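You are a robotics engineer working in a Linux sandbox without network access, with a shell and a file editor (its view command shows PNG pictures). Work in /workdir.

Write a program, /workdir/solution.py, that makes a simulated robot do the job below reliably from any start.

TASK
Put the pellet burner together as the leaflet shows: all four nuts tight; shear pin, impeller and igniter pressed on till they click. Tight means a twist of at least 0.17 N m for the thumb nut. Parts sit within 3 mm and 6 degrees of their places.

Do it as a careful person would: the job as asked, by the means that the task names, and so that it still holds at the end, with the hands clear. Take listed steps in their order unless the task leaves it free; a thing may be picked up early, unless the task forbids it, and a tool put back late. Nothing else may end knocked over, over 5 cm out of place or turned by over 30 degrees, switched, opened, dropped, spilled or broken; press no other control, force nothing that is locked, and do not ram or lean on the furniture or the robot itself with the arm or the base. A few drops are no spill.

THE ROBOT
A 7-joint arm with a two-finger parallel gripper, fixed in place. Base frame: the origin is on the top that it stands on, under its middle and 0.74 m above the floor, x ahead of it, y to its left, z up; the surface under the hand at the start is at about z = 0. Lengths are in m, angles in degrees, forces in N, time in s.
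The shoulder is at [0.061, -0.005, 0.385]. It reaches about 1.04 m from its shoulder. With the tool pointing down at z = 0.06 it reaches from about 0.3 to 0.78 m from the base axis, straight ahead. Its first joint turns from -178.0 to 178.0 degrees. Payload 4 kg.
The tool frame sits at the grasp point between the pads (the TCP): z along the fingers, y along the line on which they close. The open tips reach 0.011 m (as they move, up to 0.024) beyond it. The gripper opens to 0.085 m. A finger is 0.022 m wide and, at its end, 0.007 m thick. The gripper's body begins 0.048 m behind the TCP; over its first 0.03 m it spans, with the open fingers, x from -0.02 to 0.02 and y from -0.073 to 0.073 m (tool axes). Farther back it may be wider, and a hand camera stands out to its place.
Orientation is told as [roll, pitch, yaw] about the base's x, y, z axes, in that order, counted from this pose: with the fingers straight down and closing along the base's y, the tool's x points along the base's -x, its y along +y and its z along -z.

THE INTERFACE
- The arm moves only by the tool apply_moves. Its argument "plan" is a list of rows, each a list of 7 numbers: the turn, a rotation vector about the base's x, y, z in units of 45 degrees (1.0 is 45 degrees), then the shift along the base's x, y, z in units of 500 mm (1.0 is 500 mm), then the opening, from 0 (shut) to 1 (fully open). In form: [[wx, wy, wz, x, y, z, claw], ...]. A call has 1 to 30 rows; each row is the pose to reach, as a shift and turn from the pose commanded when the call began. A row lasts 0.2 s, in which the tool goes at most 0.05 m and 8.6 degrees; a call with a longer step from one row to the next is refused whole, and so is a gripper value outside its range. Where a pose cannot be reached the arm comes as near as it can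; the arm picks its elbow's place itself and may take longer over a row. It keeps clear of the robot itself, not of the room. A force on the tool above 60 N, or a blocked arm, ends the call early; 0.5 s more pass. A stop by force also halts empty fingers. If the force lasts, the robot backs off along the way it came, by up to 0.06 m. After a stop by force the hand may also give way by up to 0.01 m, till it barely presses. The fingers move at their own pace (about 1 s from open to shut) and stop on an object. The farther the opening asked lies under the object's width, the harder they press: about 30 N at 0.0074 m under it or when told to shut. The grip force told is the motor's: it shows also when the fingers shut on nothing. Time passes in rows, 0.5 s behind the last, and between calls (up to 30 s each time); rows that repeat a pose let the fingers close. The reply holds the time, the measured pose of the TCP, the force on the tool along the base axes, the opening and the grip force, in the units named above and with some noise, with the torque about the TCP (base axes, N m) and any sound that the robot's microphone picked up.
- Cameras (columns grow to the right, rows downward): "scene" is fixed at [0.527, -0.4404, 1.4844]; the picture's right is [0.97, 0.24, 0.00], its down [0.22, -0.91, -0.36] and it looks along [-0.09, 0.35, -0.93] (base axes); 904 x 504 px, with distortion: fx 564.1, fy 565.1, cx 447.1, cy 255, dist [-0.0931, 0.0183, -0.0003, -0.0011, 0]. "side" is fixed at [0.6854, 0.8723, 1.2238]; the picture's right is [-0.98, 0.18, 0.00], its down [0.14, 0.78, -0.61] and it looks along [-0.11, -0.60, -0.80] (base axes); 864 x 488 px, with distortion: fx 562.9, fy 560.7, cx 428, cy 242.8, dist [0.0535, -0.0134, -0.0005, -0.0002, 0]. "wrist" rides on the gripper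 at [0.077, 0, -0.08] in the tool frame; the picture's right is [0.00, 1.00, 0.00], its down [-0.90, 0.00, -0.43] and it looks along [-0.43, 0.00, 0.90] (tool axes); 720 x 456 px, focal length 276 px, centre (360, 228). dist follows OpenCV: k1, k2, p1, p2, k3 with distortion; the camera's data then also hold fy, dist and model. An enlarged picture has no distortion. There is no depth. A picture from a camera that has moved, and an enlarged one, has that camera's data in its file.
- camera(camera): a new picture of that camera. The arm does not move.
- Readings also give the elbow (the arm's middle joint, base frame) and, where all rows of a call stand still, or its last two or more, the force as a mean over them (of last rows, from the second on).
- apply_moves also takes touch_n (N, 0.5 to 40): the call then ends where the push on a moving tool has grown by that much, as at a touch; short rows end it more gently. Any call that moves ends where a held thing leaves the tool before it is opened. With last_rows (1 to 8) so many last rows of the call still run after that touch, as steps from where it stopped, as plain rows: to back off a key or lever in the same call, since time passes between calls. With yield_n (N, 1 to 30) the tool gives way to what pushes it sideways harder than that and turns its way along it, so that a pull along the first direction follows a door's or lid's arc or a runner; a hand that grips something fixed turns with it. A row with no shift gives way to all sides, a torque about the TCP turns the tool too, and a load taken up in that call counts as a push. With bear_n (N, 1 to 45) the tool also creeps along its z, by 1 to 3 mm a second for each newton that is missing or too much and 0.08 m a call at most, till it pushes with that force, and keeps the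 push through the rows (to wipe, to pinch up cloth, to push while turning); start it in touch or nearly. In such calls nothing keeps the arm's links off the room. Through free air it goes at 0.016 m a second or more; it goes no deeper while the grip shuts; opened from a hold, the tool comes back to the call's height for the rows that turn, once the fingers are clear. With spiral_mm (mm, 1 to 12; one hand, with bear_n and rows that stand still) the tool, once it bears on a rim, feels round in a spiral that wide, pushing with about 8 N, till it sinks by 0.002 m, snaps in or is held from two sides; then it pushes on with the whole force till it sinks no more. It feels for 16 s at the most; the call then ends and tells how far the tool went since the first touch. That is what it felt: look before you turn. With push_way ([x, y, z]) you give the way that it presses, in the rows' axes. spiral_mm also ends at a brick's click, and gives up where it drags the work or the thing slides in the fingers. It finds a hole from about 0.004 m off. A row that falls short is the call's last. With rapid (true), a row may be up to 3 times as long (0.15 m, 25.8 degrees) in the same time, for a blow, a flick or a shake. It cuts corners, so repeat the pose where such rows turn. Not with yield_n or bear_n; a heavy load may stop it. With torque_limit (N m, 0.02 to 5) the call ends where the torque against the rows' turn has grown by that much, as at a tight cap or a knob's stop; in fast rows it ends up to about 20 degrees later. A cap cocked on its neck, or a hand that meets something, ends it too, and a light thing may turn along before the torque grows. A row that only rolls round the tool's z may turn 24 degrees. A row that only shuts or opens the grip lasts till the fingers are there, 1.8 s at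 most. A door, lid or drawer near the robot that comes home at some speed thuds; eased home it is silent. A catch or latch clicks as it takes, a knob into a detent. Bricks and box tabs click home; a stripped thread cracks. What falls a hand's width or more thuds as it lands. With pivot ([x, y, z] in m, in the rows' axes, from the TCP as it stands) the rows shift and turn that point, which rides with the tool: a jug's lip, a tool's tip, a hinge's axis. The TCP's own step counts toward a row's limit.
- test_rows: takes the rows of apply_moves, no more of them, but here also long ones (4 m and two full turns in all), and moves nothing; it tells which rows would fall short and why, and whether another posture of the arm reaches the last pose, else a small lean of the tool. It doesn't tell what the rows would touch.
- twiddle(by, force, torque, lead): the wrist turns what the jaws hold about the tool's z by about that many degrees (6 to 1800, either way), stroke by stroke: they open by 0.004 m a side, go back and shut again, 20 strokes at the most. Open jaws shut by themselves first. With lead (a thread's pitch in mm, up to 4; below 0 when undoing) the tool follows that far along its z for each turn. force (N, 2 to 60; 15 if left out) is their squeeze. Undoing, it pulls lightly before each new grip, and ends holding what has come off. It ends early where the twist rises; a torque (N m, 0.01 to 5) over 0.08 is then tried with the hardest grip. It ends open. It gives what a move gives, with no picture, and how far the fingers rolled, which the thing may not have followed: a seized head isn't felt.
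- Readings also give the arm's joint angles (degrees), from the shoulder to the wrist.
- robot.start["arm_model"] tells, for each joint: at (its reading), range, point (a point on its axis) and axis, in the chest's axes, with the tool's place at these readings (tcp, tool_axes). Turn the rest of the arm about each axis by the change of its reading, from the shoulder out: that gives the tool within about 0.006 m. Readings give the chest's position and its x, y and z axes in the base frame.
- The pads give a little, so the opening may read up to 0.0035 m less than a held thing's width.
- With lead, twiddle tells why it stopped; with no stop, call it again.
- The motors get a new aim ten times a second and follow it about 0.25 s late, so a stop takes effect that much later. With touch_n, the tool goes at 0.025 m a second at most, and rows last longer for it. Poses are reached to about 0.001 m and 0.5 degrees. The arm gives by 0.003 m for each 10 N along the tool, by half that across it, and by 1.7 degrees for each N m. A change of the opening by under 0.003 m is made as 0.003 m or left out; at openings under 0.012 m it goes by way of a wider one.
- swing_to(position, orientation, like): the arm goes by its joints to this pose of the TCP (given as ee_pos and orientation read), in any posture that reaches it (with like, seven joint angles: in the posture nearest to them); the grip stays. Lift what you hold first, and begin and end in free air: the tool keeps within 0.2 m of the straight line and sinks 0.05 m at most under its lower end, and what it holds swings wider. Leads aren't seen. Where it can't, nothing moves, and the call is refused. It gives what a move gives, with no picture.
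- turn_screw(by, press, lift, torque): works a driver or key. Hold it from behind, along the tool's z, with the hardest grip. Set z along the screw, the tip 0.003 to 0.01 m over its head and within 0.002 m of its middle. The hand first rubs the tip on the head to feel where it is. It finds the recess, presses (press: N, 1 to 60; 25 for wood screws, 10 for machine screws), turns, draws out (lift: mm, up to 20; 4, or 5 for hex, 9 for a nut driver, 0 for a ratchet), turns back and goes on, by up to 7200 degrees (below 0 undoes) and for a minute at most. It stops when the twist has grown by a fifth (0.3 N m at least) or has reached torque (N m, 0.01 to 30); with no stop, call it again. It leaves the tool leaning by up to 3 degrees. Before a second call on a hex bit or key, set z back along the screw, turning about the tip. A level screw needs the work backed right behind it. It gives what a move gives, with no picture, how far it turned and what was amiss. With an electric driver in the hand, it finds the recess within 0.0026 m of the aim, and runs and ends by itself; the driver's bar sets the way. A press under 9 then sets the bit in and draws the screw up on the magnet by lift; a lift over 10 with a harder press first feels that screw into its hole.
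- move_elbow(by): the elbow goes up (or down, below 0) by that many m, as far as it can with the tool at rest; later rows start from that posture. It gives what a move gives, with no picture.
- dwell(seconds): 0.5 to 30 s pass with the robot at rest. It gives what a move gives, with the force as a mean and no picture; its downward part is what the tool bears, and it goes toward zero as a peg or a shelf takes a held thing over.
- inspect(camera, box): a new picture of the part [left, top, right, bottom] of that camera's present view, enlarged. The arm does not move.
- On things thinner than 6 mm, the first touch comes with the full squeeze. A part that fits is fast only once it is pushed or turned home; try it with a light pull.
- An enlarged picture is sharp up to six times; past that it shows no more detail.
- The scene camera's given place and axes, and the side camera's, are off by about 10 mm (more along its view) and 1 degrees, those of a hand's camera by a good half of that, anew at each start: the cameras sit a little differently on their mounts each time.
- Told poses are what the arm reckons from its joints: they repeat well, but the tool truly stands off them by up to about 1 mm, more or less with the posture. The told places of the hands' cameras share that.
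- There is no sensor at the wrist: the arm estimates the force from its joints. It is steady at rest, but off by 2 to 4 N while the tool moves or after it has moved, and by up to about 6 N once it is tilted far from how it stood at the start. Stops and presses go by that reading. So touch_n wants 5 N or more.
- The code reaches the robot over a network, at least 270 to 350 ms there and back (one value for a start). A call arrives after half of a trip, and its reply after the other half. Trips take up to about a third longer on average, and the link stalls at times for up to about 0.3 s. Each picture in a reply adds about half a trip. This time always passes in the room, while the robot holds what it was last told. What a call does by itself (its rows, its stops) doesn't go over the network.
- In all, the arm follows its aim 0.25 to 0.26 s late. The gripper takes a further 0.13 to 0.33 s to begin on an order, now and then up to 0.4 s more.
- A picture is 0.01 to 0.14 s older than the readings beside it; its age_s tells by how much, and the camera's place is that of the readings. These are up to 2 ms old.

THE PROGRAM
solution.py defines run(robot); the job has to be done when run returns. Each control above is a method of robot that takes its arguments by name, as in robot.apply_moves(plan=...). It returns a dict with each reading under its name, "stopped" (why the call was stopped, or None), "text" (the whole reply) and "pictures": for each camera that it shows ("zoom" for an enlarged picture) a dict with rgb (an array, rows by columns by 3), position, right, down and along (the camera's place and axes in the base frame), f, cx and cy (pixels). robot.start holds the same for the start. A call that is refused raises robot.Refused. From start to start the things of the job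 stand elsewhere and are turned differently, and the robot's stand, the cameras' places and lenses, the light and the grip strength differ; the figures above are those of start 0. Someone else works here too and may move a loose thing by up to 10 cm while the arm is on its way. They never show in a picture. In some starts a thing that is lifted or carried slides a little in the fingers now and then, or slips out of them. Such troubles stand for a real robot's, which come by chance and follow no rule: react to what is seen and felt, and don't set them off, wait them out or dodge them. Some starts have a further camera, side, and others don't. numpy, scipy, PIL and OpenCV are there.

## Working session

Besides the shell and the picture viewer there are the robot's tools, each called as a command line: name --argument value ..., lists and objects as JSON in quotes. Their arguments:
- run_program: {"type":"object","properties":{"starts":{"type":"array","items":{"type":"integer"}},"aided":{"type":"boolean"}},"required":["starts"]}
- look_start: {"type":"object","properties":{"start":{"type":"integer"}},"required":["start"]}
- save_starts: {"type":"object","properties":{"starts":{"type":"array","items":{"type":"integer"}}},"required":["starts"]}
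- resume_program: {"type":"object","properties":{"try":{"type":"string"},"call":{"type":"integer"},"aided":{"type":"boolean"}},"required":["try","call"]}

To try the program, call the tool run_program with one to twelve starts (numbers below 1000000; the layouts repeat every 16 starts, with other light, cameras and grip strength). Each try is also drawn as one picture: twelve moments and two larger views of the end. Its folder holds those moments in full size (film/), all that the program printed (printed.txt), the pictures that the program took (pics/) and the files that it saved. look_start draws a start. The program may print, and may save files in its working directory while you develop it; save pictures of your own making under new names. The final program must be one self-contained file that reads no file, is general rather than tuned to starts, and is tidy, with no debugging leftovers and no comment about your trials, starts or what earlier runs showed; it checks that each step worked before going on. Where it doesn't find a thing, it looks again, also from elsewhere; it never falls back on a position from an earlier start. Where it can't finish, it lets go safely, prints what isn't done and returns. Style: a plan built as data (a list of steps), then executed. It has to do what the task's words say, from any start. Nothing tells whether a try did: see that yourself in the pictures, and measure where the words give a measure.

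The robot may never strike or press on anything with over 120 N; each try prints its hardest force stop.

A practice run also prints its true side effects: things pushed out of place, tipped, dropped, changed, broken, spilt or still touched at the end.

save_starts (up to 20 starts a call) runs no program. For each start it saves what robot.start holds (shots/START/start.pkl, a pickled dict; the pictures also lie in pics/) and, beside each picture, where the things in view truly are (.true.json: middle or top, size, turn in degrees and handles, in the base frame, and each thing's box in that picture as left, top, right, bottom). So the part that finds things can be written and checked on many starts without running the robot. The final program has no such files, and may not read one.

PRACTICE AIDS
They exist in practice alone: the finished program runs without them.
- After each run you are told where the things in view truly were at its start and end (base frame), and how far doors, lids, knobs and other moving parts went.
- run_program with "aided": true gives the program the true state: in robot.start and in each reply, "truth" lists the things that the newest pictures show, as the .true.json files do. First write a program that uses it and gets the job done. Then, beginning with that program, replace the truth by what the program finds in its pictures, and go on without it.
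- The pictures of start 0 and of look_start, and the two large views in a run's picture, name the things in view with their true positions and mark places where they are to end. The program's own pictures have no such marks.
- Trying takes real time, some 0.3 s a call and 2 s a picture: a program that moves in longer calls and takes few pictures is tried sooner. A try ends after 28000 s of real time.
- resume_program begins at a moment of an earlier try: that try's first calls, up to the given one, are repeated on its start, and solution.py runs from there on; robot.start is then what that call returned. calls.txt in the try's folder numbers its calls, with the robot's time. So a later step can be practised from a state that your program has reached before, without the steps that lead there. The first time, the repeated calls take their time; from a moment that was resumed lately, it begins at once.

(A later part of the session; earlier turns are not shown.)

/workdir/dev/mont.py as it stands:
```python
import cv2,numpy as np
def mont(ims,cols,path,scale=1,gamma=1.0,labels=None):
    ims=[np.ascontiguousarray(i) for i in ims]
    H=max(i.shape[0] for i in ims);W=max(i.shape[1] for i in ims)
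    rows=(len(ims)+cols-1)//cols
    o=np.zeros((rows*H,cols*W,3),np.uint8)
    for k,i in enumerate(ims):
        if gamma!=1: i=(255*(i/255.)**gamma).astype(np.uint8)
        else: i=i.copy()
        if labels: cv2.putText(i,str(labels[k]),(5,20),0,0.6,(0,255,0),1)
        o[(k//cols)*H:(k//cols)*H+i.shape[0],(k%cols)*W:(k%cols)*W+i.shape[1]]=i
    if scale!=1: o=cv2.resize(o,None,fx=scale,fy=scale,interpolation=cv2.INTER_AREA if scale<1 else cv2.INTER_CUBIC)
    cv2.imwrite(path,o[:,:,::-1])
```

```bash
cd /workdir; cat src/d_vision.py; cat dev/leads.py dev/snap.py dev/z_log.py
```

```text
# ---------------------------------------------------------------- pictures and fitting

WRIST_CAMERA = pose([0.077, 0, -0.07935], np.array([[0, -0.90275, -0.43016], [1, 0, 0], [0, -0.43016, 0.90275]]))
WRIST_F, WRIST_SIZE = 276.1, np.array([720.0, 456.0])


class Camera:
    """The wrist camera, whose true place is its told place moved by mount."""

    def __init__(self, told, mount, opening, f=WRIST_F, centre=WRIST_SIZE / 2, size=WRIST_SIZE):
        self.told, self.tool = told, told @ inverse(WRIST_CAMERA)
        self.f, self.centre, self.size = f, centre, size
        self.fingers = (finger_model(round(opening, 3)), self.tool)
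        self.set_mount(mount)

    def set_mount(self, mount):
        self.camera = self.told @ mount
        self.eye = self.camera[:3, 3]

    def local(self, points):
        return (points - self.eye) @ self.camera[:3, :3]

    def project(self, points):
        q = self.local(points)
        return q[..., :2] / np.maximum(q[..., 2:], 1e-3) * self.f + self.centre

    def pixel(self, point):
        """The size of a pixel at this point."""
        return max(self.local(point)[2], 0.02) / self.f

    def inside(self, uv, margin=2):
        return np.all((uv > margin) & (uv < self.size - margin), axis=-1)

    def on_level(self, uv, z):
        rays = np.c_[(uv - self.centre) / self.f, np.ones(len(uv))] @ self.camera[:3, :3].T
        return self.eye + rays * ((z - self.eye[2]) / np.minimum(rays[:, 2:], -1e-3))

    def sees(self, points, others=()):
        """Which points lie in the picture and behind neither the fingers nor the other (model, pose) pairs."""
        seen = self.inside(self.project(points))
        for (model, T), grow in [(self.fingers, 1 * MM)] + [(other, -0.25 * MM) for other in others]:
            back = inverse(T)
            eye, local = apply(back, self.eye), apply(back, points)
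            ways = unit(local - eye)
            near = seen & (np.linalg.norm(np.cross(ways, model.middle - eye), axis=1) < model.radius + 2 * MM)
            if near.any():
                seen[near] = ~model.hides(eye, local[near], grow)
        return seen


class View(Camera):
    """A wrist picture."""

    def __init__(self, picture, mount, opening):
        axes = np.stack([picture['right'], picture['down'], picture['along']], 1)
        self.rgb = np.asarray(picture['rgb'])
        super().__init__(pose(picture['position'], Rotation.from_matrix(axes).as_matrix()), mount, opening, picture['f'],
                         np.array([picture['cx'], picture['cy']]), np.array(self.rgb.shape[1::-1]))
        self.fields = {}

    def log(self):
        return cv2.GaussianBlur(np.log(self.rgb.astype(np.float32) + 20), (0, 0), 0.7)

    def slope(self, axis):
        return cv2.Sobel(self.log, cv2.CV_32F, 1 - axis, axis, scale=0.125)

    def grain(self):
        return float(np.median(np.linalg.norm(self.slope(0)[::3, ::3], axis=2))) + 0.002

    def directions(self):
        """At each pixel: the edge's direction as a doubled-angle vector, and how clear the edge is."""
        gx, gy = self.slope(0), self.slope(1)
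        xx, yy, xy = (gx * gx).sum(2), (gy * gy).sum(2), (gx * gy).sum(2)
        return np.dstack([xx - yy, 2 * xy, xx + yy]) / (xx + yy + (3 * self.grain) ** 2)[..., None]

    def covered(self, things, margin=2):
        """A mask of the pixels that the (model, pose) pairs cover."""
        mask = np.zeros(self.rgb.shape[:2], np.uint8)
        for model, T in things:
            for solid in model.solids:
                corners = apply(T, solid.corners)
                if self.local(corners)[:, 2].max() > 0.02:
                    uv = np.clip(self.project(corners), -20000, 20000)
                    cv2.fillConvexPoly(mask, cv2.convexHull(np.int32(uv)), 1)
        return cv2.dilate(mask, np.ones((2 * margin + 1,) * 2, np.uint8)) > 0

    def field(self, blur):
        """The edges' directions, blurred over that many pixels and without those of the fingers."""
        blur = round(1.2 ** round(np.log(max(blur, 0.6)) / np.log(1.2)), 2)
        if blur not in self.fields:
            blurred = cv2.GaussianBlur(self.directions, (0, 0), blur)
            self.fields[blur] = blurred[..., :2] / (0.6 * blurred[..., 2:] + 0.4) * ~self.covered([self.fingers])[..., None]
        return self.fields[blur]


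def sample(image, u, v):
    return cv2.remap(image, np.float32(u - 0.5), np.float32(v - 0.5), cv2.INTER_LINEAR)


def outline(model, T, view, gap, others=None):
    """Points (in the model's frame) every gap along the edges that the view shows, and the edges' normals in the
    picture.  With others None, only the model itself may hide them."""
    eye, e = apply(inverse(T), view.eye), model.edges
    first, second = (((eye - e[:, :3]) * e[:, k:k + 3]).sum(1) > 0 for k in (6, 9))
    e = e[np.where(e[:, 12] > 0, first != second, first | second)]
    along = e[:, 3:6] - e[:, :3]
    length = np.linalg.norm(np.cross(along, unit(eye - e[:, :3])), axis=1) + 1e-9
    ends = np.cumsum(length)
    marks = np.arange(gap / 2, ends[-1], gap)
    index = np.searchsorted(ends, marks)
    points = e[index, 3:6] - along[index] * ((ends[index] - marks) / length[index])[:, None]
    keep = ~model.hides(eye, points)
    if others is not None:
        keep &= view.sees(apply(T, points), others)
    points, along = points[keep], unit(along[index][keep])
    way = unit(view.project(apply(T, points + 1e-4 * along)) - view.project(apply(T, points)))
    return points, np.c_[-way[:, 1], way[:, 0]]


def doubled(normals):
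    return np.c_[normals[:, 0] ** 2 - normals[:, 1] ** 2, 2 * normals[:, 0] * normals[:, 1]]


def scan(model, T, shifts, view, blur, gap, others=None):
    """How well the model's edges match the picture at pose T moved by each of the shifts (1 is perfect)."""
    points, normals = outline(model, T, view, gap, others)
    if len(points) < 5:
        return np.zeros(len(shifts))
    q = np.float32(view.local(apply(T, points)))
    directions = view.field(blur / view.pixel(apply(T, model.middle)))
    wanted, scores = np.float32(doubled(normals) - doubled(normals).mean(0)).ravel(), []
    for part in np.array_split(np.float32(shifts @ view.camera[:3, :3]), len(shifts) // 2000 + 1):
        scale = view.f / np.maximum(q[:, 2] + part[:, 2:], 1e-3)
        u, v = ((q[:, k] + part[:, k:k + 1]) * scale + view.centre[k] for k in (0, 1))
        scores.append(sample(directions, u, v).reshape(len(part), -1) @ wanted / len(points))
    return np.concatenate(scores)


def grid(*spans, step):
    """All points within plus or minus the spans."""
    axes = [np.arange(-int(span / step), int(span / step) + 1) * step for span in spans]
    return np.stack(np.meshgrid(*axes, indexing='ij'), -1).reshape(-1, len(spans))


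def find_edges(view, uv, normals, reach):
    """Offset along each normal to the likeliest edge within reach pixels, and how clear that edge is."""
    steps = np.arange(-np.ceil(reach) - 1, np.ceil(reach) + 1.1, 0.5)
    across = np.c_[normals[:, 1], -normals[:, 0]]
    spots = uv[:, None] + normals[:, None] * steps[:, None]
    profile = sum(sample(view.log, *np.moveaxis(spots + k * across[:, None], 2, 0)) for k in (-1.5, 0, 1.5)) / 3
    slope = np.linalg.norm(profile[:, 2:] - profile[:, :-2], axis=2)
    before, here, after, steps = slope[:, :-2], slope[:, 1:-1], slope[:, 2:], steps[2:-2]
    merit = np.where((here >= before) & (here > after), np.sqrt(here) * np.exp(-1.4 * (steps / reach) ** 2), 0)
    best = (np.arange(len(uv)), merit.argmax(1))
    bend = np.minimum(before[best] - 2 * here[best] + after[best], -1e-9)
    clear = np.clip((here[best] - 1.5 * view.grain) / (8 * view.grain), 0, 1) * (merit[best] > 0)
    return steps[best[1]] + np.clip(0.25 * (before[best] - after[best]) / bend, -0.5, 0.5), clear


def edge_misses(model, T, view, reach, others):
    """Edge points, the normals of their planes of sight, how far beside them the picture's edges lie, weights."""
    pixel = view.pixel(apply(T, model.middle))
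    gap = max(3 * pixel, model.radius / 60)
    points, normals = outline(model, T, view, gap, others)
    if len(points) == 0:
        return np.zeros((0, 3)), np.zeros((0, 3)), np.zeros(0), np.zeros(0)
    points = apply(T, points)
    uv, depth = view.project(points), view.local(points)[:, 2]
    offset, clear = find_edges(view, uv, normals, max(reach / pixel, 1.8))
    lateral = np.c_[normals, -((uv - view.centre) / view.f * normals).sum(1)] @ view.camera[:3, :3].T
    noise = 0.15 * MM + 0.2 * depth / view.f
    return points, lateral, offset * depth / view.f, clear * gap / (5 * MM) / noise ** 2


def robust_solve(J, miss, weight, scale, stiffness, strain):
    """Least squares that disregards misses well beyond scale, with a spring on each unknown."""
    step = np.zeros(J.shape[1])
    for soft in (4, 2, 1, 1, 1):
        w = weight / (1 + ((miss - J @ step) / (soft * scale)) ** 2) ** 2
        step = np.linalg.solve(J.T @ (J * w[:, None]) + np.diag(stiffness), J.T @ (w * miss) - stiffness * strain)
    return step


def spread(x, y, z, roll, pitch, yaw):
    """How far a fit may stray from its first guess: mm along and degrees about three axes."""
    return np.r_[np.array([x, y, z]) * MM, np.radians([roll, pitch, yaw])]


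def refine(model, T, views, stray, reaches, others=(), axes=np.eye(3), guess=None, pivot=None):
    """Moves pose T until the model's edges lie on those of the views; stray tells how far from guess, in axes."""
    guess = T if guess is None else guess
    pivot = model.middle if pivot is None else pivot
    for reach in reaches:
        found = [edge_misses(model, T, view, reach * MM, others) for view in views]
        points, lateral, miss, weight = (np.concatenate(column) for column in zip(*found))
        centre = apply(T, pivot)
        J = np.hstack([lateral @ axes, np.cross(points - centre, lateral) @ axes])
        strain = np.r_[(centre - apply(guess, pivot)) @ axes, np.radians(turn_of(T @ inverse(guess))) @ axes]
        scale = max(0.4 * reach * MM, 0.7 * min(view.pixel(centre) for view in views))
        step = robust_solve(J, miss, weight, scale, 1 / stray ** 2, strain)
        T = shifted(turned(T, np.degrees(axes @ step[3:]), centre), axes @ step[:3])
    return T


def match(model, T, views, others=()):
    """The share of the model's visible edges that the views bear out, and the share of them that is visible."""
    hits, seen, whole = 0.0, 0, 0
    for view in views:
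        pixel = view.pixel(apply(T, model.middle))
        gap = max(2 * pixel, model.radius / 60)
        points, normals = outline(model, T, view, gap)
        shown = view.sees(apply(T, points), others)
        whole += len(points)
        if shown.any():
            uv, normals = view.project(apply(T, points[shown])), normals[shown]
            slack = max(0.35 * MM / pixel, 0.9)
            offset, clear = find_edges(view, uv, normals, 2.5 * slack)
            uv = uv + normals * offset[:, None]
            facing = (unit(sample(view.field(0.8), uv[:, :1], uv[:, 1:])[:, 0]) * doubled(normals)).sum(1)
            hits += (np.minimum(2 * clear, 1) * (facing > 0.75) * np.exp(-0.5 * (offset / slack) ** 2)).sum()
            seen += shown.sum()
    return hits / max(seen, 1), seen / max(whole, 1)


def fit_chassis(view, guess, reach):
    """The chassis' pose in one view whose camera may be off, within about reach of the guess."""
    shifts = grid(reach, reach, reach, step=reach / 7)
    best = shifts[scan(CHASSIS, guess, shifts, view, reach / 10, 8 * MM, ()).argmax()]
    return refine(CHASSIS, shifted(guess, best), [view], spread(10, 10, 10, 1.5, 1.5, 2), (6, 5, 4, 3, 2, 1.5, 1, 1))


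def find_chassis(view):
    """The likeliest pose of the chassis in a view from high above, and how well it matches."""
    below = view.on_level(view.centre[None], DECK * MM)[0]
    shifts = grid(0.6, 0.6, 0, step=0.01)
    shifts = shifts[view.inside(view.project(below + shifts), 20)]
    trials = []
    for yaw in range(0, 360, 3):
        scores = scan(CHASSIS, pose(below, yaw=yaw), shifts, view, 5 * MM, 22 * MM)
        trials.append((scores.max(), pose(below + shifts[scores.argmax()], yaw=yaw)))
    trials.sort(key=lambda trial: -trial[0])
    places = [T @ pose(yaw=half) for _, T in trials[:12] for half in (0, 180)]
    fits = [refine(CHASSIS, T, [view], spread(20, 20, 15, 0.7, 0.7, 5), (14, 10, 7, 5, 3, 3)) for T in places]
    return max(((T, np.prod(np.power(match(CHASSIS, T, [view]), [1, 0.3]))) for T in fits), key=lambda fit: fit[1])


def calibrate(views, fits):
    """The level chassis' pose and the camera's offset from its told place that explain the chassis' fits best."""
    marks = grid(0.16, 0.08, 0, step=0.04)
    shown = [view.inside(view.project(apply(T, marks))) for view, T in zip(views, fits)]
    seen = [view.local(apply(T, marks[keep])) for view, T, keep in zip(views, fits, shown)]

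    def unpack(x):
        return pose([x[0], x[1], DECK * MM], yaw=x[2]), pose(x[3:6], turn(x[6:9]))

    def misses(x):
        chassis, mount = unpack(x)
        rows = [x[3:6] / 0.02, x[6:9] / 2]
        for view, keep, q in zip(views, shown, seen):
            p = apply(inverse(view.told @ mount) @ chassis, marks[keep])
            rows.append(((p[:, :2] / p[:, 2:] - q[:, :2] / q[:, 2:]) / 0.004).ravel())
        return np.concatenate(rows)

    return unpack(least_squares(misses, np.r_[fits[0][:2, 3], yaw_of(fits[0]), np.zeros(6)], x_scale='jac',
                                loss='soft_l1', f_scale=0.5).x)
from pano import *
from snap import restore
run,snap,lo,hi,name=sys.argv[1],int(sys.argv[2]),int(sys.argv[3]),int(sys.argv[4]),sys.argv[5]
h,s=restore(run,snap); ch,V=panos(run,lo,hi); b=s.bench
b.things=[t for t in b.things if t.kind.name!=name or t.seated is not None]
if len(sys.argv)>6: s.handled.add(name)
s.missing=lambda:[KINDS[name]]
for n,v in V:
    t0=time.process_time(); s.leads=[]; s.note_leads(v,v.eye,0.55)
    L=[l for l in sorted(s.leads,key=lambda l:-l.score) if not any(overlap(l,o) for o in b.things)]
    print(n,f'{time.process_time()-t0:.1f}s',[(round(l.score,2),(l.middle*1e3).round().astype(int).tolist(),round(tilt_of(l.pose))) for l in L[:4]])
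from lib import *
def restore(run,n):
    d=pickle.load(open(f'/workdir/runs/{run}/snap_{n}.pkl','rb'))
    kin=Kinematics.__new__(Kinematics); kin.__dict__.update(d['kin'])
    b=Bench(kin,d['chassis']); b.leaflet=d['leaflet']; b.things=[Thing(KINDS[k],T,1,s) for k,T,s in d['things']]
    h=Hand.__new__(Hand); h.bench=b; h.kinematics=kin; h.load=None; h.mount=d['mount']; h.width=h.opening=d['opening']
    q=[l for l in open(f'/workdir/runs/{run}/log.txt') if ' q [' in l and int(l[1:].split()[0])<=n][-1]
    h.aim=h.tool=kin.forward(np.array(re.search(r' q \[([^\]]*)\]',q)[1].split(),float))[0]
    s=Scout(h); s.bench=b; s.in_stand=d['in_stand']
    return h,s
import resource, time, traceback, pickle
np.set_printoptions(precision=2, suppress=True, linewidth=200)
_LOG = open('log.txt', 'w')
_NAMES = {'fire pot': 'pot', 'flame spreader': 'spreader', 'combustion fan': 'fan', 'fan guard': 'guard', 'auger motor': 'motor', 'nylon bearing': 'bearing', 'auger': 'auger', 'auger cover': 'cover', 'pellet funnel': 'funnel', 'thumb nut': 'nut', 'cooling impeller': 'impeller', 'igniter rod': 'igniter', 'shear pin': 'pin'}
_S = dict(n=0, pic=0, truth=[], t=0)
def log(*a):
    print(f"[{_S['n']} {_S['t']:.0f}s]", *a, file=_LOG, flush=True)
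def _show(T):
    r = turn_of(pose(yaw=-yaw_of(T)) @ T)
    return f"({T[0,3]*1e3:.1f} {T[1,3]*1e3:.1f} {T[2,3]*1e3:.1f} | {np.round(r[:2] if abs(r[2]) < 0.1 else r, 1)} {yaw_of(T):.1f})"
def _diff(A, B): return f"d{(A[:3,3]-B[:3,3])*1e3} r{turn_of(A@inverse(B))}"
def _vs(thing):
    c = [t for t in _S['truth'] if _NAMES.get(t['name']) == thing.kind.name]
    if not c: return ''
    t = min(c, key=lambda t: np.linalg.norm(thing.middle - t['centre']))
    return f"vs-truth {(thing.middle - t['centre'])*1e3} yaw {wrap(yaw_of(thing.pose)-t['yaw'], thing.kind.period or 1):.0f} tilt {t['tilt']}"
class _Robot:
    def __init__(s, r): s.r, s.start, s.Refused = r, r.start, r.Refused
    def __getattr__(s, name):
        def f(**kw):
            _S['n'] += 1
            try: rep = getattr(s.r, name)(**kw)
            except s.Refused as e:
                _S['n'] -= 1; log('REFUSED', name, str(e)[:300]); raise
            if rep.get('truth'): _S['truth'] = rep['truth']['things'] if isinstance(rep['truth'], dict) else rep['truth']
            if 't' in rep: _S['t'] = rep['t']
            if 'ee_pos' in rep:
                opts = {k: v for k, v in kw.items() if k not in ('plan', 'position', 'orientation', 'like')}
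                extra = [l for l in rep['text'].split('\n') if l.split(':')[0] not in ('t', 'ee_pos', 'orientation', 'force', 'moment', 'grip_width', 'grip_force', 'joint angles', 'elbow', 'chest position', 'chest axes', 'truth', "joints allow a turn about the tool's z of") and l.strip()]
                log('   .', name, len(kw.get('plan', [])) or '', opts or '', 'p', (np.array(rep['ee_pos']) * 1e3).round(1), 'F', np.round(rep['force'], 0), 'Mz %.2f' % rep['moment'][2], 'w %.1f' % (rep['grip_width'] * 1e3), 'g %.0f' % rep['grip_force'], 'q', np.round(rep['joint angles']).astype(int), 'STOP' if rep['stopped'] else '', ' | '.join(extra).replace('; the commanded pose now lies on the row\'s line, as far along as the tool got', '').replace('the force on the tool changed by as much as was asked', 'touch')[:600])
            return rep
        return f
def _wrap(cls, name, after=None, before=None):
    old = getattr(cls, name)
    def new(self, *a, **k):
        t0 = time.process_time()
        b = before(self, *a, **k) if before else None
        try: r = old(self, *a, **k)
        except Trouble as e:
            raise
        if after: log(name, after(self, r, b, *a, **k), '' if time.process_time() - t0 < 2 else 'cpu %.0f' % (time.process_time() - t0))
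        return r
    setattr(cls, name, new)
_wrap(Scout, 'set_up', lambda s, r, b: f"{_show(s.bench.chassis)} mount {s.hand.mount[:3,3]*1e3} {turn_of(s.hand.mount)}")
_wrap(Scout, 'survey', lambda s, r, b, *a: f"stations {len(s.stations)} " + ' '.join(f"{t.kind.name}:{t.score:.2f}" for t in s.bench.things))
_wrap(Scout, 'look_round', lambda s, r, b, t: str(t*1e3))
_wrap(Scout, 'refit', lambda s, r, b, t, *a: f"{t.kind.name} {r:.2f} {_show(t.pose)} {_diff(t.pose, b)} {_vs(t)}", lambda s, t, *a: t.pose)
_wrap(Fitter, 'choose', lambda s, r, b: f"== {s.step.part} " + (f"hold {_show(r[1].coming @ inverse(pose(rotation=FINGERS_DOWN)))} w {r[1].width*1e3:.0f} cost {r[1].cost:.1f} open {r[2]*1e3:.0f}" if r else 'NONE'))
_wrap(Fitter, 'gauge', lambda s, r, b, v: f"{_diff(s.hand.in_hand, b)} m {np.round(match(*s.hand.load.body, [v], s.bench.bodies([s.hand.load])), 2)} {_vs(s.hand.load)}", lambda s, v: s.hand.in_hand)
_wrap(Fitter, 'sight_seat', lambda s, r, b, v: f"{_diff(s.seat(), b)} mouth {(s.mouth()-s.seat())[:2,3]*1e3} m {np.round(match(CHASSIS, s.bench.chassis, v, [t.body for t in s.bench.things]), 2)}", lambda s, v: s.seat())
_wrap(Fitter, 'sink', lambda s, r, b, by, *a: f"by {by:.1f} -> {s.height_of(s.hand.load):.1f} off {(s.hand.load.pose - s.seat())[:2,3]*1e3}")
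_wrap(Fitter, 'check', lambda s, r, b, t, th: f"sits {t.kind.name} {t.score:.2f} {_show(inverse(s.bench.chassis) @ t.pose)} {_diff(t.pose, s.seated_like(t))} {_vs(t)}")
_wrap(Fitter, 'push_clear', lambda s, r, b, t: '')
def _snap(s):
    h = s.hand
    if h.load: return
    d = dict(chassis=h.bench.chassis, leaflet=h.bench.leaflet, things=[(t.kind.name, t.pose, t.seated) for t in h.bench.things], mount=h.mount, offset=h.offset,
             in_stand=s.scout.in_stand, kin=dict(h.kinematics.__dict__), opening=h.opening)
    pickle.dump(d, open(f"snap_{_S['n']}.pkl", 'wb')); log('FIT', s.step.part, 'snap', _S['n'])
_wrap(Fitter, 'fit', None, _snap)
_wrap(Fitter, 'screw_down', lambda s, r, b, t: _vs(t))
_wrap(Fitter, 'press_home', lambda s, r, b, t: '')
_wrap(Fitter, 'lay_aside', lambda s, r, b: '')
print = lambda *a, _p=print, **k: _p(*a, **k) if k else (_p(*a), log('PRINT', *a))
_run = run
def run(robot):
    try: _run(_Robot(robot))
    except Exception:
        log(traceback.format_exc()); print(traceback.format_exc()[-600:])
    log('END rss', resource.getrusage(0).ru_maxrss // 1000, 'cpu', int(time.process_time()))
```

```bash
cd /workdir; cat src/e_arm.py; sed -n 1,177p src/c_parts.py | grep -n -i -A14 "def auger_model"; cat dev/pano.py dev/lg.sh dev/twist.py; ls runs | tail -30
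```

```text
# ---------------------------------------------------------------- the arm

FINGERS_DOWN = np.diag([-1.0, 1.0, -1.0])
FULL_OPENING = 0.085
WRIST_LENGTH, UPPER_ARM, FOREARM, ARM_RADIUS = 0.3095, 0.4208, 0.3144, 0.055
NEAREST, FARTHEST = 0.244, 0.731      # from the shoulder to the wrist


class Trouble(Exception):
    """Something did not go as meant; the step is taken up anew."""


def steep(room):
    """A cost that rises as room shrinks from 1 to 0, so that plans keep some of it for what comes out differently."""
    return 8 * max(0.0, 1 - room) if room > 0 else np.inf


class Kinematics:
    """The arm with its elbow up."""

    def __init__(self, start):
        model, chest = start['arm_model'], np.array(start['chest position'])
        self.at = np.array(model['at'])
        self.points, self.axes = np.array(model['point']) + chest, unit(model['axis'])
        self.tool = pose(np.array(model['tcp']) + chest, Rotation.from_matrix(np.array(model['tool_axes']).T).as_matrix())
        self.shoulder = np.r_[self.points[0, :2], self.points[1, 2]]

    def forward(self, joints):
        """The tool's pose, and a point on each joint's axis with its direction."""
        R, t, points, axes = np.eye(3), np.zeros(3), np.zeros((7, 3)), np.zeros((7, 3))
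        for j in range(7):
            points[j], axes[j] = R @ self.points[j] + t, R @ self.axes[j]
            R = R @ turn(self.axes[j] * (joints[j] - self.at[j]))
            t = points[j] - R @ self.points[j]
        return pose(t, R) @ self.tool, points, axes

    def bearing(self, point):
        return np.degrees(np.arctan2(point[1] - self.shoulder[1], point[0] - self.shoulder[0]))

    def stretch(self, T):
        """Distance from the shoulder to the wrist."""
        return np.linalg.norm(T[:3, 3] - WRIST_LENGTH * T[:3, 2] - self.shoulder)

    def posture(self, T):
        """Joint angles for this tool pose, or for the nearest one within reach; the joints' ranges are not heeded."""
        wrist = T[:3, 3] - WRIST_LENGTH * T[:3, 2]
        a, b, d = UPPER_ARM, FOREARM, np.clip(self.stretch(T), 0.2, 0.73)
        lean = np.arccos(unit(wrist - self.shoulder)[2]) - np.arccos((a * a + d * d - b * b) / (2 * a * d))
        elbow = np.pi - np.arccos((a * a + b * b - d * d) / (2 * a * b))
        joints = np.array([self.bearing(wrist), np.degrees(lean), 0, np.degrees(elbow), 0, 0, 0])
        M = self.forward(joints)[0][:3, :3].T @ T[:3, :3]
        joints[4:] = -np.degrees([np.arctan2(-M[1, 2], -M[0, 2]), -np.arccos(np.clip(M[2, 2], -1, 1)),
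                                  np.arctan2(-M[2, 1], M[2, 0])])
        return joints

    def strain(self, T):
        """How near this tool pose takes the arm to its limits: 0 at ease, inf beyond them."""
        d = self.stretch(T)
        if not NEAREST < d < FARTHEST:
            return np.inf
        q = np.abs(self.posture(T))
        rooms = [(d - NEAREST) / 0.006, (FARTHEST - d) / 0.005, (150 - q[0]) / 3, (100 - q[4]) / 4, (q[5] - 3) / 2,
                 (113 - q[5]) / 3, (170 - q[6]) / 5]
        excess = [(0.2635 - d) / 0.01, (d - 0.697) / 0.018, (q[4] - 45) / 40, (13 - q[5]) / 6, (q[6] - 115) / 32]
        return steep(min(rooms)) + q[6] / 400 + (np.maximum(excess, 0) ** 2).sum()

    def lift_strain(self, T):
        """The strain at this pose and on the way straight up from it."""
        below = self.shoulder[2] - (T[2, 3] - WRIST_LENGTH * T[2, 2])
        return max(self.strain(T), self.strain(shifted(T, np.clip(below, 0, 0.1) * UP)))

    def way(self, A, B):
        """Tool poses from A to B as all joints turn evenly."""
        first, last = self.posture(A), self.posture(B)
        count = int(np.abs((last - first) / [3, 3, 3, 3, 8, 8, 12]).max()) + 2
        return [A, *(self.forward(joints)[0] for joints in np.linspace(first, last, count)[1:-1]), B]

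    def within_reach(self, T):
        """The pose moved in or out until the arm reaches it."""
        outward = heading(self.bearing(T[:3, 3] - WRIST_LENGTH * T[:3, 2]))
        for _ in range(40):
            d = self.stretch(T)
            T = shifted(T, outward * 0.005 * (int(d < NEAREST + 0.004) - int(d > FARTHEST - 0.004)))
        return T


def hand_pose(place, camera_side, lean=0.0):
    """The tool at place, fingers down, its camera on the side of that heading, the fingers leaning towards it."""
    return pose(place, turn([0, 0, camera_side + 180]) @ turn([0, lean, 0]) @ FINGERS_DOWN)


def between(A, B, share):
    return pose(A[:3, 3] + share * (B[:3, 3] - A[:3, 3]), turn(share * turn_of(B @ inverse(A))) @ A[:3, :3])


def strides(path, step, angle):
    """Poses along a path, evenly spaced so that no stride is longer than step or angle."""
    costs = [max(apart(A, B) / step, angle_between(A, B) / angle, 1e-6) for A, B in zip(path, path[1:])]
    ends = np.cumsum(costs)
    marks = np.linspace(0, ends[-1], int(np.ceil(ends[-1])) + 1)[1:]
    legs = np.minimum(np.searchsorted(ends, marks), len(costs) - 1)
    return [between(path[k], path[k + 1], 1 - (ends[k] - mark) / costs[k]) for k, mark in zip(legs, marks)]


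class Arm:
    """Moves and readings, in the frame of the wrist camera's told poses."""

    def __init__(self, robot):
        self.robot, self.kinematics = robot, Kinematics(robot.start)
        self.mount, self.offset, self.opening = np.eye(4), np.zeros(3), robot.start['grip_width']
        self.told = ''
        self.note(robot.start)

    def note(self, reply):
        rotation = Rotation.from_euler('xyz', reply['orientation'], degrees=True).as_matrix() @ FINGERS_DOWN
        self.aim = self.tool = pose(np.array(reply['ee_pos']) + self.offset, rotation)
        self.reply, self.stopped, self.joints = reply, reply['stopped'], np.array(reply['joint angles'])
        self.width, self.force = reply['grip_width'], np.array(reply['force'])
        self.told += reply['text'].lower()
        return reply

    def was_told(self, *words):
        """Whether a reply has held one of these words since told was last emptied."""
        return any(word in self.told for word in words)

    def call(self, control, **arguments):
        try:
            return self.note(getattr(self.robot, control)(**arguments))
        except self.robot.Refused as refusal:
            raise Trouble(f'{control} was refused: {refusal}')

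    def send(self, poses, **options):
        """One call through these poses.  The commanded pose is not told, so it is kept track of as aim."""
        share = float(np.clip(self.opening / FULL_OPENING, 0, 1))
        turns = [turn_of(T @ inverse(self.aim)) for T in poses]
        rows = [[*map(float, w / 45), *map(float, (T[:3, 3] - self.aim[:3, 3]) / 0.5), share] for w, T in zip(turns, poses)]
        reply, goal = self.call('apply_moves', plan=rows, **options), poses[-1]
        arrived = apart(self.tool, goal) < 3 * MM and angle_between(self.tool, goal) < 3
        if 'out of reach' in reply['text'] and not arrived:
            self.stopped = 'the pose is out of reach'
        elif not self.stopped and np.linalg.norm(self.force) > 5:
            self.aim = goal
        elif not self.stopped and arrived:
            self.aim = between(goal, self.tool, 0.25)

    def follow(self, path, step=0.045, angle=8.0, **options):
        """Goes along the poses of a path; False if the move was stopped."""
        poses = strides([self.aim, *path], step, angle)
        while poses:
            turned = [angle_between(self.aim, T) > 160 for T in poses[:30]]
            count = turned.index(True) if any(turned) else len(turned)
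            self.send(poses[:count], **options)
            if self.stopped:
                return False
            poses = strides([self.aim, *poses[count:]], step * 1.05, angle * 1.05) if poses[count:] else []
        return True

    def go(self, path, **options):
        if not self.follow(path, **options):
            raise Trouble(f'a move was stopped: {self.stopped}')

    def swing(self, T, splits=2):
        """Goes by the joints, into the posture with the elbow up; where that is refused, in shorter stages."""
        angles = Rotation.from_matrix(T[:3, :3] @ FINGERS_DOWN).as_euler('xyz', degrees=True)
        try:
            self.note(self.robot.swing_to(position=(T[:3, 3] - self.offset).tolist(), orientation=angles.tolist(),
                                          like=self.kinematics.posture(T).tolist()))
        except self.robot.Refused:
            way = self.kinematics.way(self.aim, T)
            if splits and len(way) > 3:
                self.swing(way[len(way) // 2], splits - 1)
                self.swing(T, splits - 1)
            else:
                self.follow(way[1:])
        if self.stopped:
            raise Trouble(f'a swing was stopped: {self.stopped}')

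    def grip(self, opening):
        self.opening, aim = opening, self.aim
        self.send([aim])
        self.aim = self.aim if self.stopped else aim

    def view(self, picture):
        view = View(picture, self.mount, self.width)
        change = 0.3 * (view.tool[:3, 3] - self.tool[:3, 3])
        self.offset, self.tool, self.aim = self.offset + change, shifted(self.tool, change), shifted(self.aim, change)
        return view

    def enlarged(self, low, high):
        return self.robot.inspect(camera='wrist', box=[float(v) for v in (*low, *high)])['pictures']['zoom']

    def look(self, points=None, margin=0.0):
        """A wrist picture, enlarged round the given points if there are any."""
        if points is not None:
            camera = Camera(self.tool @ WRIST_CAMERA, self.mount, self.width)
            uv, room = camera.project(points), margin / np.maximum(camera.local(points)[:, 2:], 0.02) * WRIST_F
            low, high = np.clip((uv - room).min(0), 0, WRIST_SIZE), np.clip((uv + room).max(0), 0, WRIST_SIZE)
            half = WRIST_SIZE / min(5.0, (WRIST_SIZE / np.maximum(high - low, 1)).min()) / 2
            if half[0] < 0.43 * WRIST_SIZE[0]:
                middle = np.clip((low + high) / 2, half, WRIST_SIZE - half)
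                return self.view(self.enlarged(middle - half, middle + half))
        return self.view(self.robot.camera(camera='wrist')['pictures']['wrist'])

    def panorama(self):
        """The whole wrist picture at twice its size, put together from four enlargements."""
        half = WRIST_SIZE / 2
        tiles = [[self.enlarged(half * (x, y), half * (x + 1, y + 1)) for x in (0, 1)] for y in (0, 1)]
        return self.view({**tiles[0][0], 'rgb': np.vstack([np.hstack([tile['rgb'] for tile in row]) for row in tiles])})
74:def auger_model():
75-    """Its origin is the middle of the pin hole; it lies along x."""
76-    pieces = [box(-11.8, 15.9, -6, 6, -5.9, 5.9, 'grey'), cylinder(5.9, 15.9, 174.4, 0, 0, 'grey', 'st').moved(LYING),
77-              line(circle(3.3, n=12), 5.9), line(circle(3.3, n=12), -5.9, -1)]
78-    turns = np.linspace(0, 5, 101)
79-    out = np.c_[0 * turns, np.cos(2 * np.pi * turns), np.sin(2 * np.pi * turns)]
80-    for start in (51.9, 54.0):
81-        rim = (13.9 * out + np.outer(start + 24 * turns, [1, 0, 0])) * MM
82-        pieces.append(Piece(np.hstack([rim[:-1], rim[1:], out[:-1], out[1:], np.zeros((100, 1))])))
83-    return Model(pieces)
84-
85-
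86-def impeller_model():
87-    blade = box(7, 26.3, -7.15, 7.15, -0.9, 0.9, 'white').moved(pose([0, 0, 4.3 * MM], turn([30, 0, 0])))
88-    return Model(rounded([(8.1, 0), *fillet(8.1, 22, 2.3)], 'white') + [blade.moved(pose(yaw=60 * k)) for k in range(6)])
import sys; sys.path.insert(0,'/workdir/dev')
from joint import *
def widths(run):
    return {int(l[1:].split()[0]):float(re.search(r" w (\S+)",l)[1])*1e-3 for l in open(f"/workdir/runs/{run}/log.txt") if " q [" in l}
def width_at(W,k): return W[max(n for n in W if n<=k)]
def panos(run,lo=0,hi=1e9):
    W=widths(run)
    mount,ch=runmount(run); pm=picmap(run); out=[]; ks=sorted(pm); i=0
    while i+3<len(ks):
        if ks[i+3]==ks[i]+3 and lo<=ks[i]<=hi:
            P=[loadpic(pm[k]) for k in ks[i:i+4]]
            if all(abs(p['f']-2*WRIST_F)<2 for p in P):
                out.append((ks[i],View({**P[0],'rgb':np.vstack([np.hstack([P[0]['rgb'],P[1]['rgb']]),np.hstack([P[2]['rgb'],P[3]['rgb']])])},mount,width_at(W,ks[i])))); i+=4; continue
        i+=1
    return ch,out
if __name__=='__main__':
    ch,V=panos('019_start17'); K=KINDS['nut']; b=Bench(None,ch); ims=[]
    for c in ([0.148,-0.398],[0.212,-0.468],[0.257,-0.626],[0.345,-0.613]):
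        row=[]
        for n,v in V:
            p=np.r_[c,0.012]
            if not v.sees(p[None],b.furniture())[0] or np.linalg.norm((p-v.eye)[:2])>0.55: continue
            tab=apply(b.table,grid(.6,.4,0,step=.03)); tab=tab[v.inside(v.project(tab),5)]
            masks=colour_masks(v,tab); f=search(K,K.model,K.rests[0],v,masks,p*[1,1,0]+grid(.02,.02,0,step=.004),b.furniture())
            row.append((n,round(max([s for s,T in f],default=0),2)))
        print(c,row)
    print([(n,v.eye.round(2)) for n,v in V])
    mont([cv2.resize(v.rgb,None,fx=.45,fy=.45,interpolation=cv2.INTER_AREA) for n,v in V[:6]],2,'/tmp/m.png',1,1)
#!/bin/bash
# lg.sh run start [grep -v pattern]: the log without the call lines
grep -v '^\[[0-9]* [0-9]*s\]    \. ' /workdir/runs/$1_start$2/log.txt | cut -c1-${3:-190}
import re, sys, glob, numpy as np
for run in sys.argv[1:]:
  for d in sorted(glob.glob(f'/workdir/runs/{run}_start*'), key=lambda d: int(d.split('start')[-1])):
    rows = []; out = []; allc = []; allb = []
    for l in open(d + '/log.txt').read().split('\n'):
        m = re.search(r'apply_moves (\d+) .*Mz (\S+) w (\S+) g (\S+)', l)
        if m: rows.append([float(x) for x in m.groups()])
        if 'check sits nut' in l and len(rows) > 25: last = rows; rows = []
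        elif 'check sits nut' in l: rows = []
        if '] screw_down' in l:
            R = np.array(last)
            held = (R[:, 3] > 8) & (R[:, 2] < 30) & (R[:, 0] == 1)
            rise = np.zeros(len(R), bool); rise[1:] = held[1:] & held[:-1] & (R[1:, 2] - R[:-1, 2] > 0.4)
            rise[:-40] = False
            base = R[(R[:, 3] < 3), 1]
            c = R[rise, 1] - base.mean(); allc += list(c)
            out.append(f"n{rise.sum()} {c.mean():.2f} g{np.median(R[held,3]):.0f}")
            g0 = R[held, 3][0]
    print(d.split('/')[-1], 'first grip', g0, out, 'mean %.2f +- %.2f' % (np.mean(allc), np.std(allc) / np.sqrt(len(allc))))
019_start27
019_start28
019_start29
019_start30
019_start31
020_start16
020_start17
020_start18
020_start21
020_start24
020_start26
020_start32
020_start33
020_start34
020_start35
020_start36
020_start37
021_start18
022_start38
022_start39
022_start40
022_start41
022_start42
022_start43
022_start44
022_start45
022_start46
022_start47
022_start48
022_start49
```

```bash
cd /workdir; dev/lg.sh 022 41 170 | sed -n '/== auger/,$p' | head -90; ls runs/022_start41 | head -50; cat dev/lib.py
```

```text
[839 1622s] choose == auger hold (26.3 -0.0 18.6 | [  0. -25.] 180.0) w 12 cost 2.5 open 26 cpu 3
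[845 1636s] refit auger 1.18 (434.6 84.5 21.4 | [-16.    0.4] -84.7) d[ 0.48 -0.97 -0.24] r[-0.04  0.1   0.04]  
[850 1646s] gauge d[-1.14  0.19 -0.16] r[  0.06 -15.44  -0.16] m [0.57 0.54]  
[857 1664s] sink by 28.0 -> -66.1 off [-221.97  336.92] 
[860 1668s] refit auger 1.18 (56.7 359.6 14.0 | [-15.8  -0.1] 60.5) d[-2.66  0.89  0.34] r[ -7.75 -13.75   0.5 ]  
[860 1668s] lay_aside  cpu 3
[860 1668s] choose == auger hold (26.3 -1.9 18.5 | [ -6.5 -24.8  -1.4] -177.2) w 12 cost 3.4 open 27 cpu 4
[866 1681s] refit auger 1.15 (56.5 360.2 14.1 | [-15.7  -0.1] 60.5) d[-0.14  0.65  0.11] r[ 0.02  0.09 -0.01]  
[871 1692s] gauge d[ 0.3   0.27 -0.13] r[-0.15  0.16 -0.43] m [0.64 0.58]  
[877 1705s] gauge d[-0.81 -0.25 -0.29] r[ 1.99 -9.44 -0.24] m [0.69 0.55]  
[878 1705s] sight_seat d[-0.42 -1.51 -0.53] r[0.   0.   0.05] mouth [0. 0.] m [0.64 0.29] 
[880 1708s] gauge d[-0.52  0.07 -0.72] r[-2.34 -3.94  0.44] m [0.65 0.55]  
[881 1708s] sight_seat d[0.07 0.24 0.25] r[ 0.    0.   -0.14] mouth [0. 0.] m [0.68 0.29] 
[881 1708s] PRINT auger: the auger cannot be fitted as it is held
[884 1717s] PRINT auger: a swing was stopped: the held thing left the tool; the commanded pose is now the measured one
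[887 1720s] refit auger 0.46 (298.1 105.5 183.4 | [-2.2  2.9] -62.1) d[0. 0. 0.] r[-0.  0.  0.]  
[893 1726s] refit cover 0.97 (433.0 219.0 0.4 | [ 0.2 -0.4] -90.2) d[-1.12  0.69  0.06] r[-0.53  0.46 -0.24]  
[896 1732s] refit auger 0.43 (305.6 -68.7 109.7 | [24.3  2.3 -0.5] 91.4) d[0. 0. 0.] r[0. 0. 0.]  
[902 1738s] refit rest 1.15 (461.7 -40.9 -0.2 | [-0.  -0.3] -90.1) d[0.79 0.2  3.59] r[ 1.59 -2.14  0.33]  
[905 1746s] refit auger 0.49 (307.7 -70.6 116.9 | [19.3  3.7 -0.6] 92.4) d[0. 0. 0.] r[0. 0. 0.]  
[905 1746s] refit auger 0.47 (304.0 -87.8 103.1 | [ 3.9  3.1 -0.1] 94.4) d[0. 0. 0.] r[0. 0. 0.]  
[905 1746s] refit auger 0.50 (313.3 -54.4 98.0 | [14.3  2.6 -0.3] 91.5) d[0. 0. 0.] r[0. 0. 0.]  
[911 1753s] refit cover 1.01 (433.3 219.5 -0.3 | [ 0.3 -0.2] -90.1) d[ 0.3   0.49 -0.73] r[ 0.22 -0.12  0.11]  
[911 1753s] refit rest 1.13 (461.6 -40.7 -0.8 | [ 0.4 -0.5] -90.0) d[-0.11  0.18 -0.59] r[-0.22 -0.44  0.11]  
[914 1759s] refit auger 0.39 (318.5 -115.4 82.7 | [ 9.9 -0. ] 92.7) d[0. 0. 0.] r[0. 0. 0.]  
[914 1759s] refit auger 0.44 (321.8 -113.3 89.7 | [-4.2 -3.4 -0.1] 87.8) d[0. 0. 0.] r[0. 0. 0.]  
[914 1759s] refit auger 0.45 (320.4 -107.7 93.7 | [11.6 -2.8  0.3] 81.8) d[0. 0. 0.] r[0. 0. 0.]  
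[949 1809s] refit auger 0.60 (413.3 -61.5 17.0 | [ 0.  -0.4] 94.8) d[0. 0. 0.] r[0. 0. 0.]  
[952 1815s] refit auger 0.47 (333.2 96.4 111.2 | [13.4 -7.6  0.9] 177.3) d[0. 0. 0.] r[0. 0. 0.]  
[959 1825s] REFUSED swing_to it found no way there; nothing moved
[960 1828s] REFUSED swing_to it found no way there; nothing moved
[961 1830s] REFUSED swing_to it found no way there; nothing moved
[989 1871s] refit auger 0.47 (266.0 -117.3 74.7 | [27.9 -0.3] 89.6) d[0. 0. 0.] r[0. 0. 0.]  
[989 1871s] refit auger 0.45 (271.5 -71.8 89.9 | [-24.1  -0.6  -0.1] 87.1) d[0. 0. 0.] r[0. 0. 0.]  
[989 1871s] refit auger 0.65 (278.2 130.6 124.7 | [-130.     6.5   14.1] -87.0) d[ -1.38 201.6   30.77] r[-156.22    0.24  -61.14]  
[992 1879s] refit auger 0.39 (278.2 130.6 124.7 | [-130.     6.5   14.1] -87.0) d[0. 0. 0.] r[0. 0. 0.]  
[995 1884s] refit auger 0.57 (292.4 -118.9 117.6 | [6.1 0.2] 89.9) d[0. 0. 0.] r[0. 0. 0.]  
[995 1884s] refit auger 0.47 (273.7 -89.0 87.6 | [ 8.2  2.8 -0.2] 78.1) d[0. 0. 0.] r[0. 0. 0.]  
[995 1884s] refit auger 0.44 (281.1 -90.0 74.9 | [13.8 -0.8] 90.1) d[0. 0. 0.] r[0. 0. 0.]  
[995 1884s] refit auger 0.66 (291.7 134.8 148.2 | [ 60.4  18.8 -11.1] -92.5) d[13.41  4.22 23.53] r[  0.49 160.07  46.88]  
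[998 1895s] refit auger 0.46 (291.7 134.8 148.2 | [ 60.4  18.8 -11.1] -92.5) d[0. 0. 0.] r[0. 0. 0.]  
[1001 1902s] refit auger 0.47 (307.6 -91.2 100.7 | [ 5.6 -2.6  0.1] -89.9) d[0. 0. 0.] r[0. 0. 0.]  
[1001 1902s] refit auger 0.26 (336.3 -59.0 75.6 | [ 2.1 -0.7] -103.0) d[0. 0. 0.] r[0. 0. 0.]  
[1036 1953s] refit auger 0.62 (398.6 -82.5 88.9 | [5.5 1.1] 93.2) d[0. 0. 0.] r[0. 0. 0.]  
[1036 1953s] survey stations 20 spreader:1.15 fan:1.03 nut:1.19 nut:1.16 funnel:1.09 bearing:1.16 nut:1.19 nut:1.16 cover:1.01 impeller:0.96 pot:1.08 motor:0.99 mug:0.80 
[1036 1953s] look_round [336.12  33.74 179.26] cpu 61
[1036 1953s] FIT bearing snap 1036
[1044 1967s] refit bearing 0.36 (281.1 -16.7 63.0 | [ 0.1 -0.5] 85.0) d[0. 0. 0.] r[0. 0. 0.]  
[1050 1976s] refit motor 0.69 (280.5 64.3 60.3 | [-0.2  0.2] -89.6) d[-0.13  0.78 -0.02] r[ 0.11  0.21 -0.09]  
[1050 1976s] refit rest 1.48 (461.1 -40.4 -0.5 | [-2.2 -0.3] -90.3) d[-0.54  0.32  0.32] r[ 0.17  2.65 -0.35]  
[1053 1990s] refit bearing 0.80 (301.9 80.9 73.6 | [96.8  4.4 -5. ] 89.2) d[-34.18  -9.79   0.72] r[  4.51   3.37 179.48]  
[1053 1990s] refit bearing 0.98 (316.1 82.3 85.5 | [177.   -0.2   8.5] -89.7) d[-6.51 -7.7  -0.3 ] r[-5.73  6.39  0.77]  
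[1053 1990s] refit bearing 0.82 (329.6 92.7 62.8 | [-6.4  2.8  0.2] 90.0) d[4.85 0.24 1.29] r[-8.46 -1.44  0.33]  
[1056 1995s] refit bearing 0.36 (316.1 82.3 85.5 | [177.   -0.2   8.5] -89.7) d[0. 0. 0.] r[0. 0. 0.]  
[1059 2000s] refit bearing 0.65 (313.3 79.6 63.3 | [0.7 6.5] 88.9) d[-16.24 -13.12   0.5 ] r[-3.66  7.14 -1.73]  
[1062 2004s] refit bearing 0.38 (313.3 79.6 63.3 | [0.7 6.5] 88.9) d[0. 0. 0.] r[0. 0. 0.]  
[1066 2010s] refit bearing 0.33 (258.6 -97.6 86.3 | [-2.4 -1.3] 0.3) d[0. 0. 0.] r[0. 0. 0.]  
[1069 2014s] refit auger 0.43 (257.9 -196.6 99.9 | [0.7 0.2] 90.0) d[0. 0. 0.] r[0. 0. 0.]  
[1069 2014s] refit auger 0.40 (265.7 -135.2 75.3 | [6.5 1.1] 90.1) d[0. 0. 0.] r[0. 0. 0.]  
[1072 2021s] refit bearing 1.03 (279.3 96.8 90.7 | [-179.1   -0.1  -12. ] -90.0) d[3.14 7.04 3.09] r[-8.33 -0.37  0.41]  
[1072 2021s] refit bearing 0.53 (285.1 89.7 59.1 | [-1.6 -0.4] 174.5) d[0. 0. 0.] r[0. 0. 0.]  
[1072 2021s] refit bearing 1.05 (292.5 95.0 77.1 | [90.6 -6.1  6.1] -90.0) d[  4.98 -17.53   2.21] r[ -5.85  -6.42 -83.68]  
[1072 2021s] refit bearing 0.82 (300.4 79.4 84.7 | [81.7  3.7 -3.2] -92.9) d[16.75  5.93 -1.76] r[10.66  2.33 92.46]  
[1075 2027s] refit bearing 0.52 (292.5 95.0 77.1 | [90.6 -6.1  6.1] -90.0) d[0. 0. 0.] r[0. 0. 0.]  
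[1078 2033s] refit auger 0.54 (267.5 -127.4 84.8 | [4.5 0.8] 80.9) d[0. 0. 0.] r[0. 0. 0.]  
[1078 2033s] refit auger 0.39 (271.0 -86.8 75.9 | [-0.7  1.3] 85.5) d[0. 0. 0.] r[0. 0. 0.]  
[1084 2042s] refit motor 0.68 (280.5 63.9 59.7 | [-0.1  0. ] -89.7) d[ 0.07 -0.39 -0.51] r[-0.15 -0.07 -0.09]  
[1084 2042s] refit rest 1.42 (461.3 -40.7 -0.6 | [-2.  -0.3] -90.3) d[ 0.23 -0.34 -0.13] r[-0.01 -0.23 -0.03]  
[1087 2053s] refit bearing 0.68 (316.1 94.8 93.9 | [-176.2   -0.3   -9.7] -89.8) d[-13.93  -3.44  -1.67] r[ 2.32 -2.    0.4 ]  
[1087 2053s] refit bearing 0.92 (303.7 82.3 82.8 | [99.2  4.7 -5.5] 90.1) d[-15.62   1.36   1.19] r[ -2.67   4.38 -79.94]  
[1087 2053s] refit bearing 0.67 (324.6 71.5 73.1 | [-6.2  9.4  0.5] 0.6) d[ -6.74 -13.8    1.77] r[2.35 5.02 0.76]  
[1090 2058s] refit bearing 0.73 (323.1 86.6 81.7 | [95.1  5.9 -6.5] 0.4) d[19.46  4.26 -1.07] r[ -4.28  -2.07 -89.22]  
[1093 2064s] refit auger 0.50 (251.3 95.0 75.0 | [-9.  -1.7 -0.1] 0.4) d[0. 0. 0.] r[0. 0. 0.]  
[1096 2069s] refit auger 0.40 (264.0 21.7 107.6 | [-3.2  1.5] -94.1) d[0. 0. 0.] r[0. 0. 0.]  
[1096 2069s] refit auger 0.58 (259.0 -106.0 89.2 | [ 7.2 -0.4] 89.6) d[0. 0. 0.] r[0. 0. 0.]  
[1102 2078s] refit motor 0.63 (280.4 63.8 59.8 | [-0.2  0. ] -89.7) d[-0.1  -0.08  0.08] r[-0.    0.12 -0.  ]  
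[1102 2078s] refit rest 1.43 (461.2 -40.8 -0.5 | [-2.  -0.3] -90.4) d[-0.06 -0.04  0.03] r[ 0.01 -0.01 -0.03]  
[1102 2078s] refit bearing 0.93 (318.5 62.0 82.8 | [99.3  5.2 -6.1] -178.9) d[ -4.65 -24.59   1.05] r[  -1.13   -6.46 -179.68]  
[1105 2088s] refit auger 0.39 (264.5 23.4 108.8 | [-3.5  1.2] -94.4) d[0. 0. 0.] r[0. 0. 0.]  
[1123 2107s] REFUSED swing_to it found no way there; nothing moved
[1124 2112s] REFUSED swing_to it found no way there; nothing moved
[1125 2114s] REFUSED swing_to it found no way there; nothing moved
[1140 2136s] refit auger 0.71 (376.1 93.8 78.9 | [94.3 -2.6  2.8] 179.7) d[136.37  -3.23  -4.35] r[  -1.68 -141.03 -106.08]  
[1143 2142s] refit auger 0.67 (328.5 99.1 70.4 | [-51.6  -7.6  -3.7] 173.8) d[-47.58   5.38  -8.53] r[145.57  -6.42 -17.09]  
[1143 2142s] survey stations 25 spreader:1.15 fan:1.03 nut:1.19 nut:1.16 funnel:1.09 nut:1.19 nut:1.16 cover:1.01 impeller:0.96 pot:1.08 motor:0.63 mug:0.80 stand:1.06 ig
[1143 2142s] look_round [281.12 -16.8   76.81] cpu 41
[1143 2142s] PRINT bearing: the bearing does not sit in its place
[1143 2142s] FIT bearing snap 1143
[1143 2142s] choose == bearing NONE 
[1146 2149s] refit bearing 0.73 (322.9 96.4 75.0 | [90.   0.5 -0.5] -0.4) d[ 4.4  34.42 -7.79] r[-10.12  14.64 178.23]  
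calls.txt
film
film.png
log.txt
pics
printed.txt
snap_1036.pkl
snap_108.pkl
snap_1143.pkl
snap_1146.pkl
snap_1149.pkl
snap_1152.pkl
snap_1155.pkl
snap_120.pkl
snap_1339.pkl
snap_1348.pkl
snap_1356.pkl
snap_1360.pkl
snap_141.pkl
snap_1678.pkl
snap_1683.pkl
snap_1929.pkl
snap_2027.pkl
snap_277.pkl
snap_454.pkl
snap_52.pkl
snap_589.pkl
snap_74.pkl
snap_784.pkl
snap_814.pkl
snap_839.pkl
snap_96.pkl
solution.py
import pickle,sys,glob,time,json,os
for f in sorted(glob.glob('/workdir/src/[a-y]_*.py')): exec(compile(open(f).read(),f,'exec'))
from mont import mont
np.set_printoptions(precision=3,suppress=True,linewidth=170)
def draw(view,items,gamma=0.75,others=()):
    im=(255*(view.rgb/255.)**gamma).astype(np.uint8)
    for k,(model,T) in enumerate(items):
        pts,_=outline(model,T,view,3*view.pixel(apply(T,model.middle)),others)
        for u in view.project(apply(T,pts)): im[int(u[1]),int(u[0])]=[(0,255,0),(255,0,255),(255,255,0)][k%3]
    return im
def show(T): return f"({T[0,3]*1e3:.2f} {T[1,3]*1e3:.2f} {T[2,3]*1e3:.2f} | {np.round(turn_of(pose(yaw=-yaw_of(T))@T)[:2],2)} yaw {yaw_of(T):.2f})"
import re
def loadpic(png):
    d=json.load(open(png[:-4]+'.json')); d['rgb']=cv2.imread(png)[:,:,::-1].copy(); return d
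def runpics(folder):
    return [(os.path.basename(p)[:-4],loadpic(p)) for p in sorted(glob.glob(folder+'/pics/*.png')) if not os.path.basename(p).startswith('000')]
def surveydir(k): return sorted(glob.glob(f'/workdir/runs/00[678]_start{k}'))[-1]
def truth(k):
    out=[]
    for f in sorted(glob.glob(f'/workdir/shots/{k}/pics/*.true.json')):
        for t in json.load(open(f))['things']:
            if not any(o['name']==t['name'] and o['centre']==t['centre'] for o in out): out.append(t)
    return out
def mosaics(k):
    """survey views emulated as 2x mosaics"""
    cal=pickle.load(open('/workdir/dev/cal.pkl','rb')); P=[p for n,p in runpics(surveydir(k))]; out=[]
    for s in range(4):
        full=dict(P[5*s]); im=cv2.resize(full['rgb'],None,fx=2,fy=2,interpolation=cv2.INTER_CUBIC)
        for t in P[5*s+1:5*s+5]:
            z=2*full['f']/t['f']; A=np.array([[z,0,2*full['cx']-z*t['cx']+0.5*z-0.5],[0,z,2*full['cy']-z*t['cy']+0.5*z-0.5]])
            w=cv2.warpAffine(t['rgb'],A,(1440,912),flags=cv2.INTER_LINEAR); m=cv2.warpAffine(np.full((456,720),255,np.uint8),A,(1440,912))>254
            im[m]=w[m]
        full.update(rgb=im,f=2*full['f'],cx=2*full['cx'],cy=2*full['cy']); out.append(View(full,cal[k][1],0.085))
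    return cal[k][0],out
def runmount(run):
    l=[x for x in open(f'/workdir/runs/{run}/log.txt') if 'set_up' in x][0]
    m=re.findall(r'\[([^\]]*)\]',l.split('mount')[1]); c=re.search(r'\((\S+) (\S+) \S+ \| \[.*?\] (\S+)\)',l).groups()
    return pose(np.array(m[0].split(),float)*MM,turn(np.array(m[1].split(),float))),pose([float(c[0])*MM,float(c[1])*MM,0.06],yaw=float(c[2]))
```

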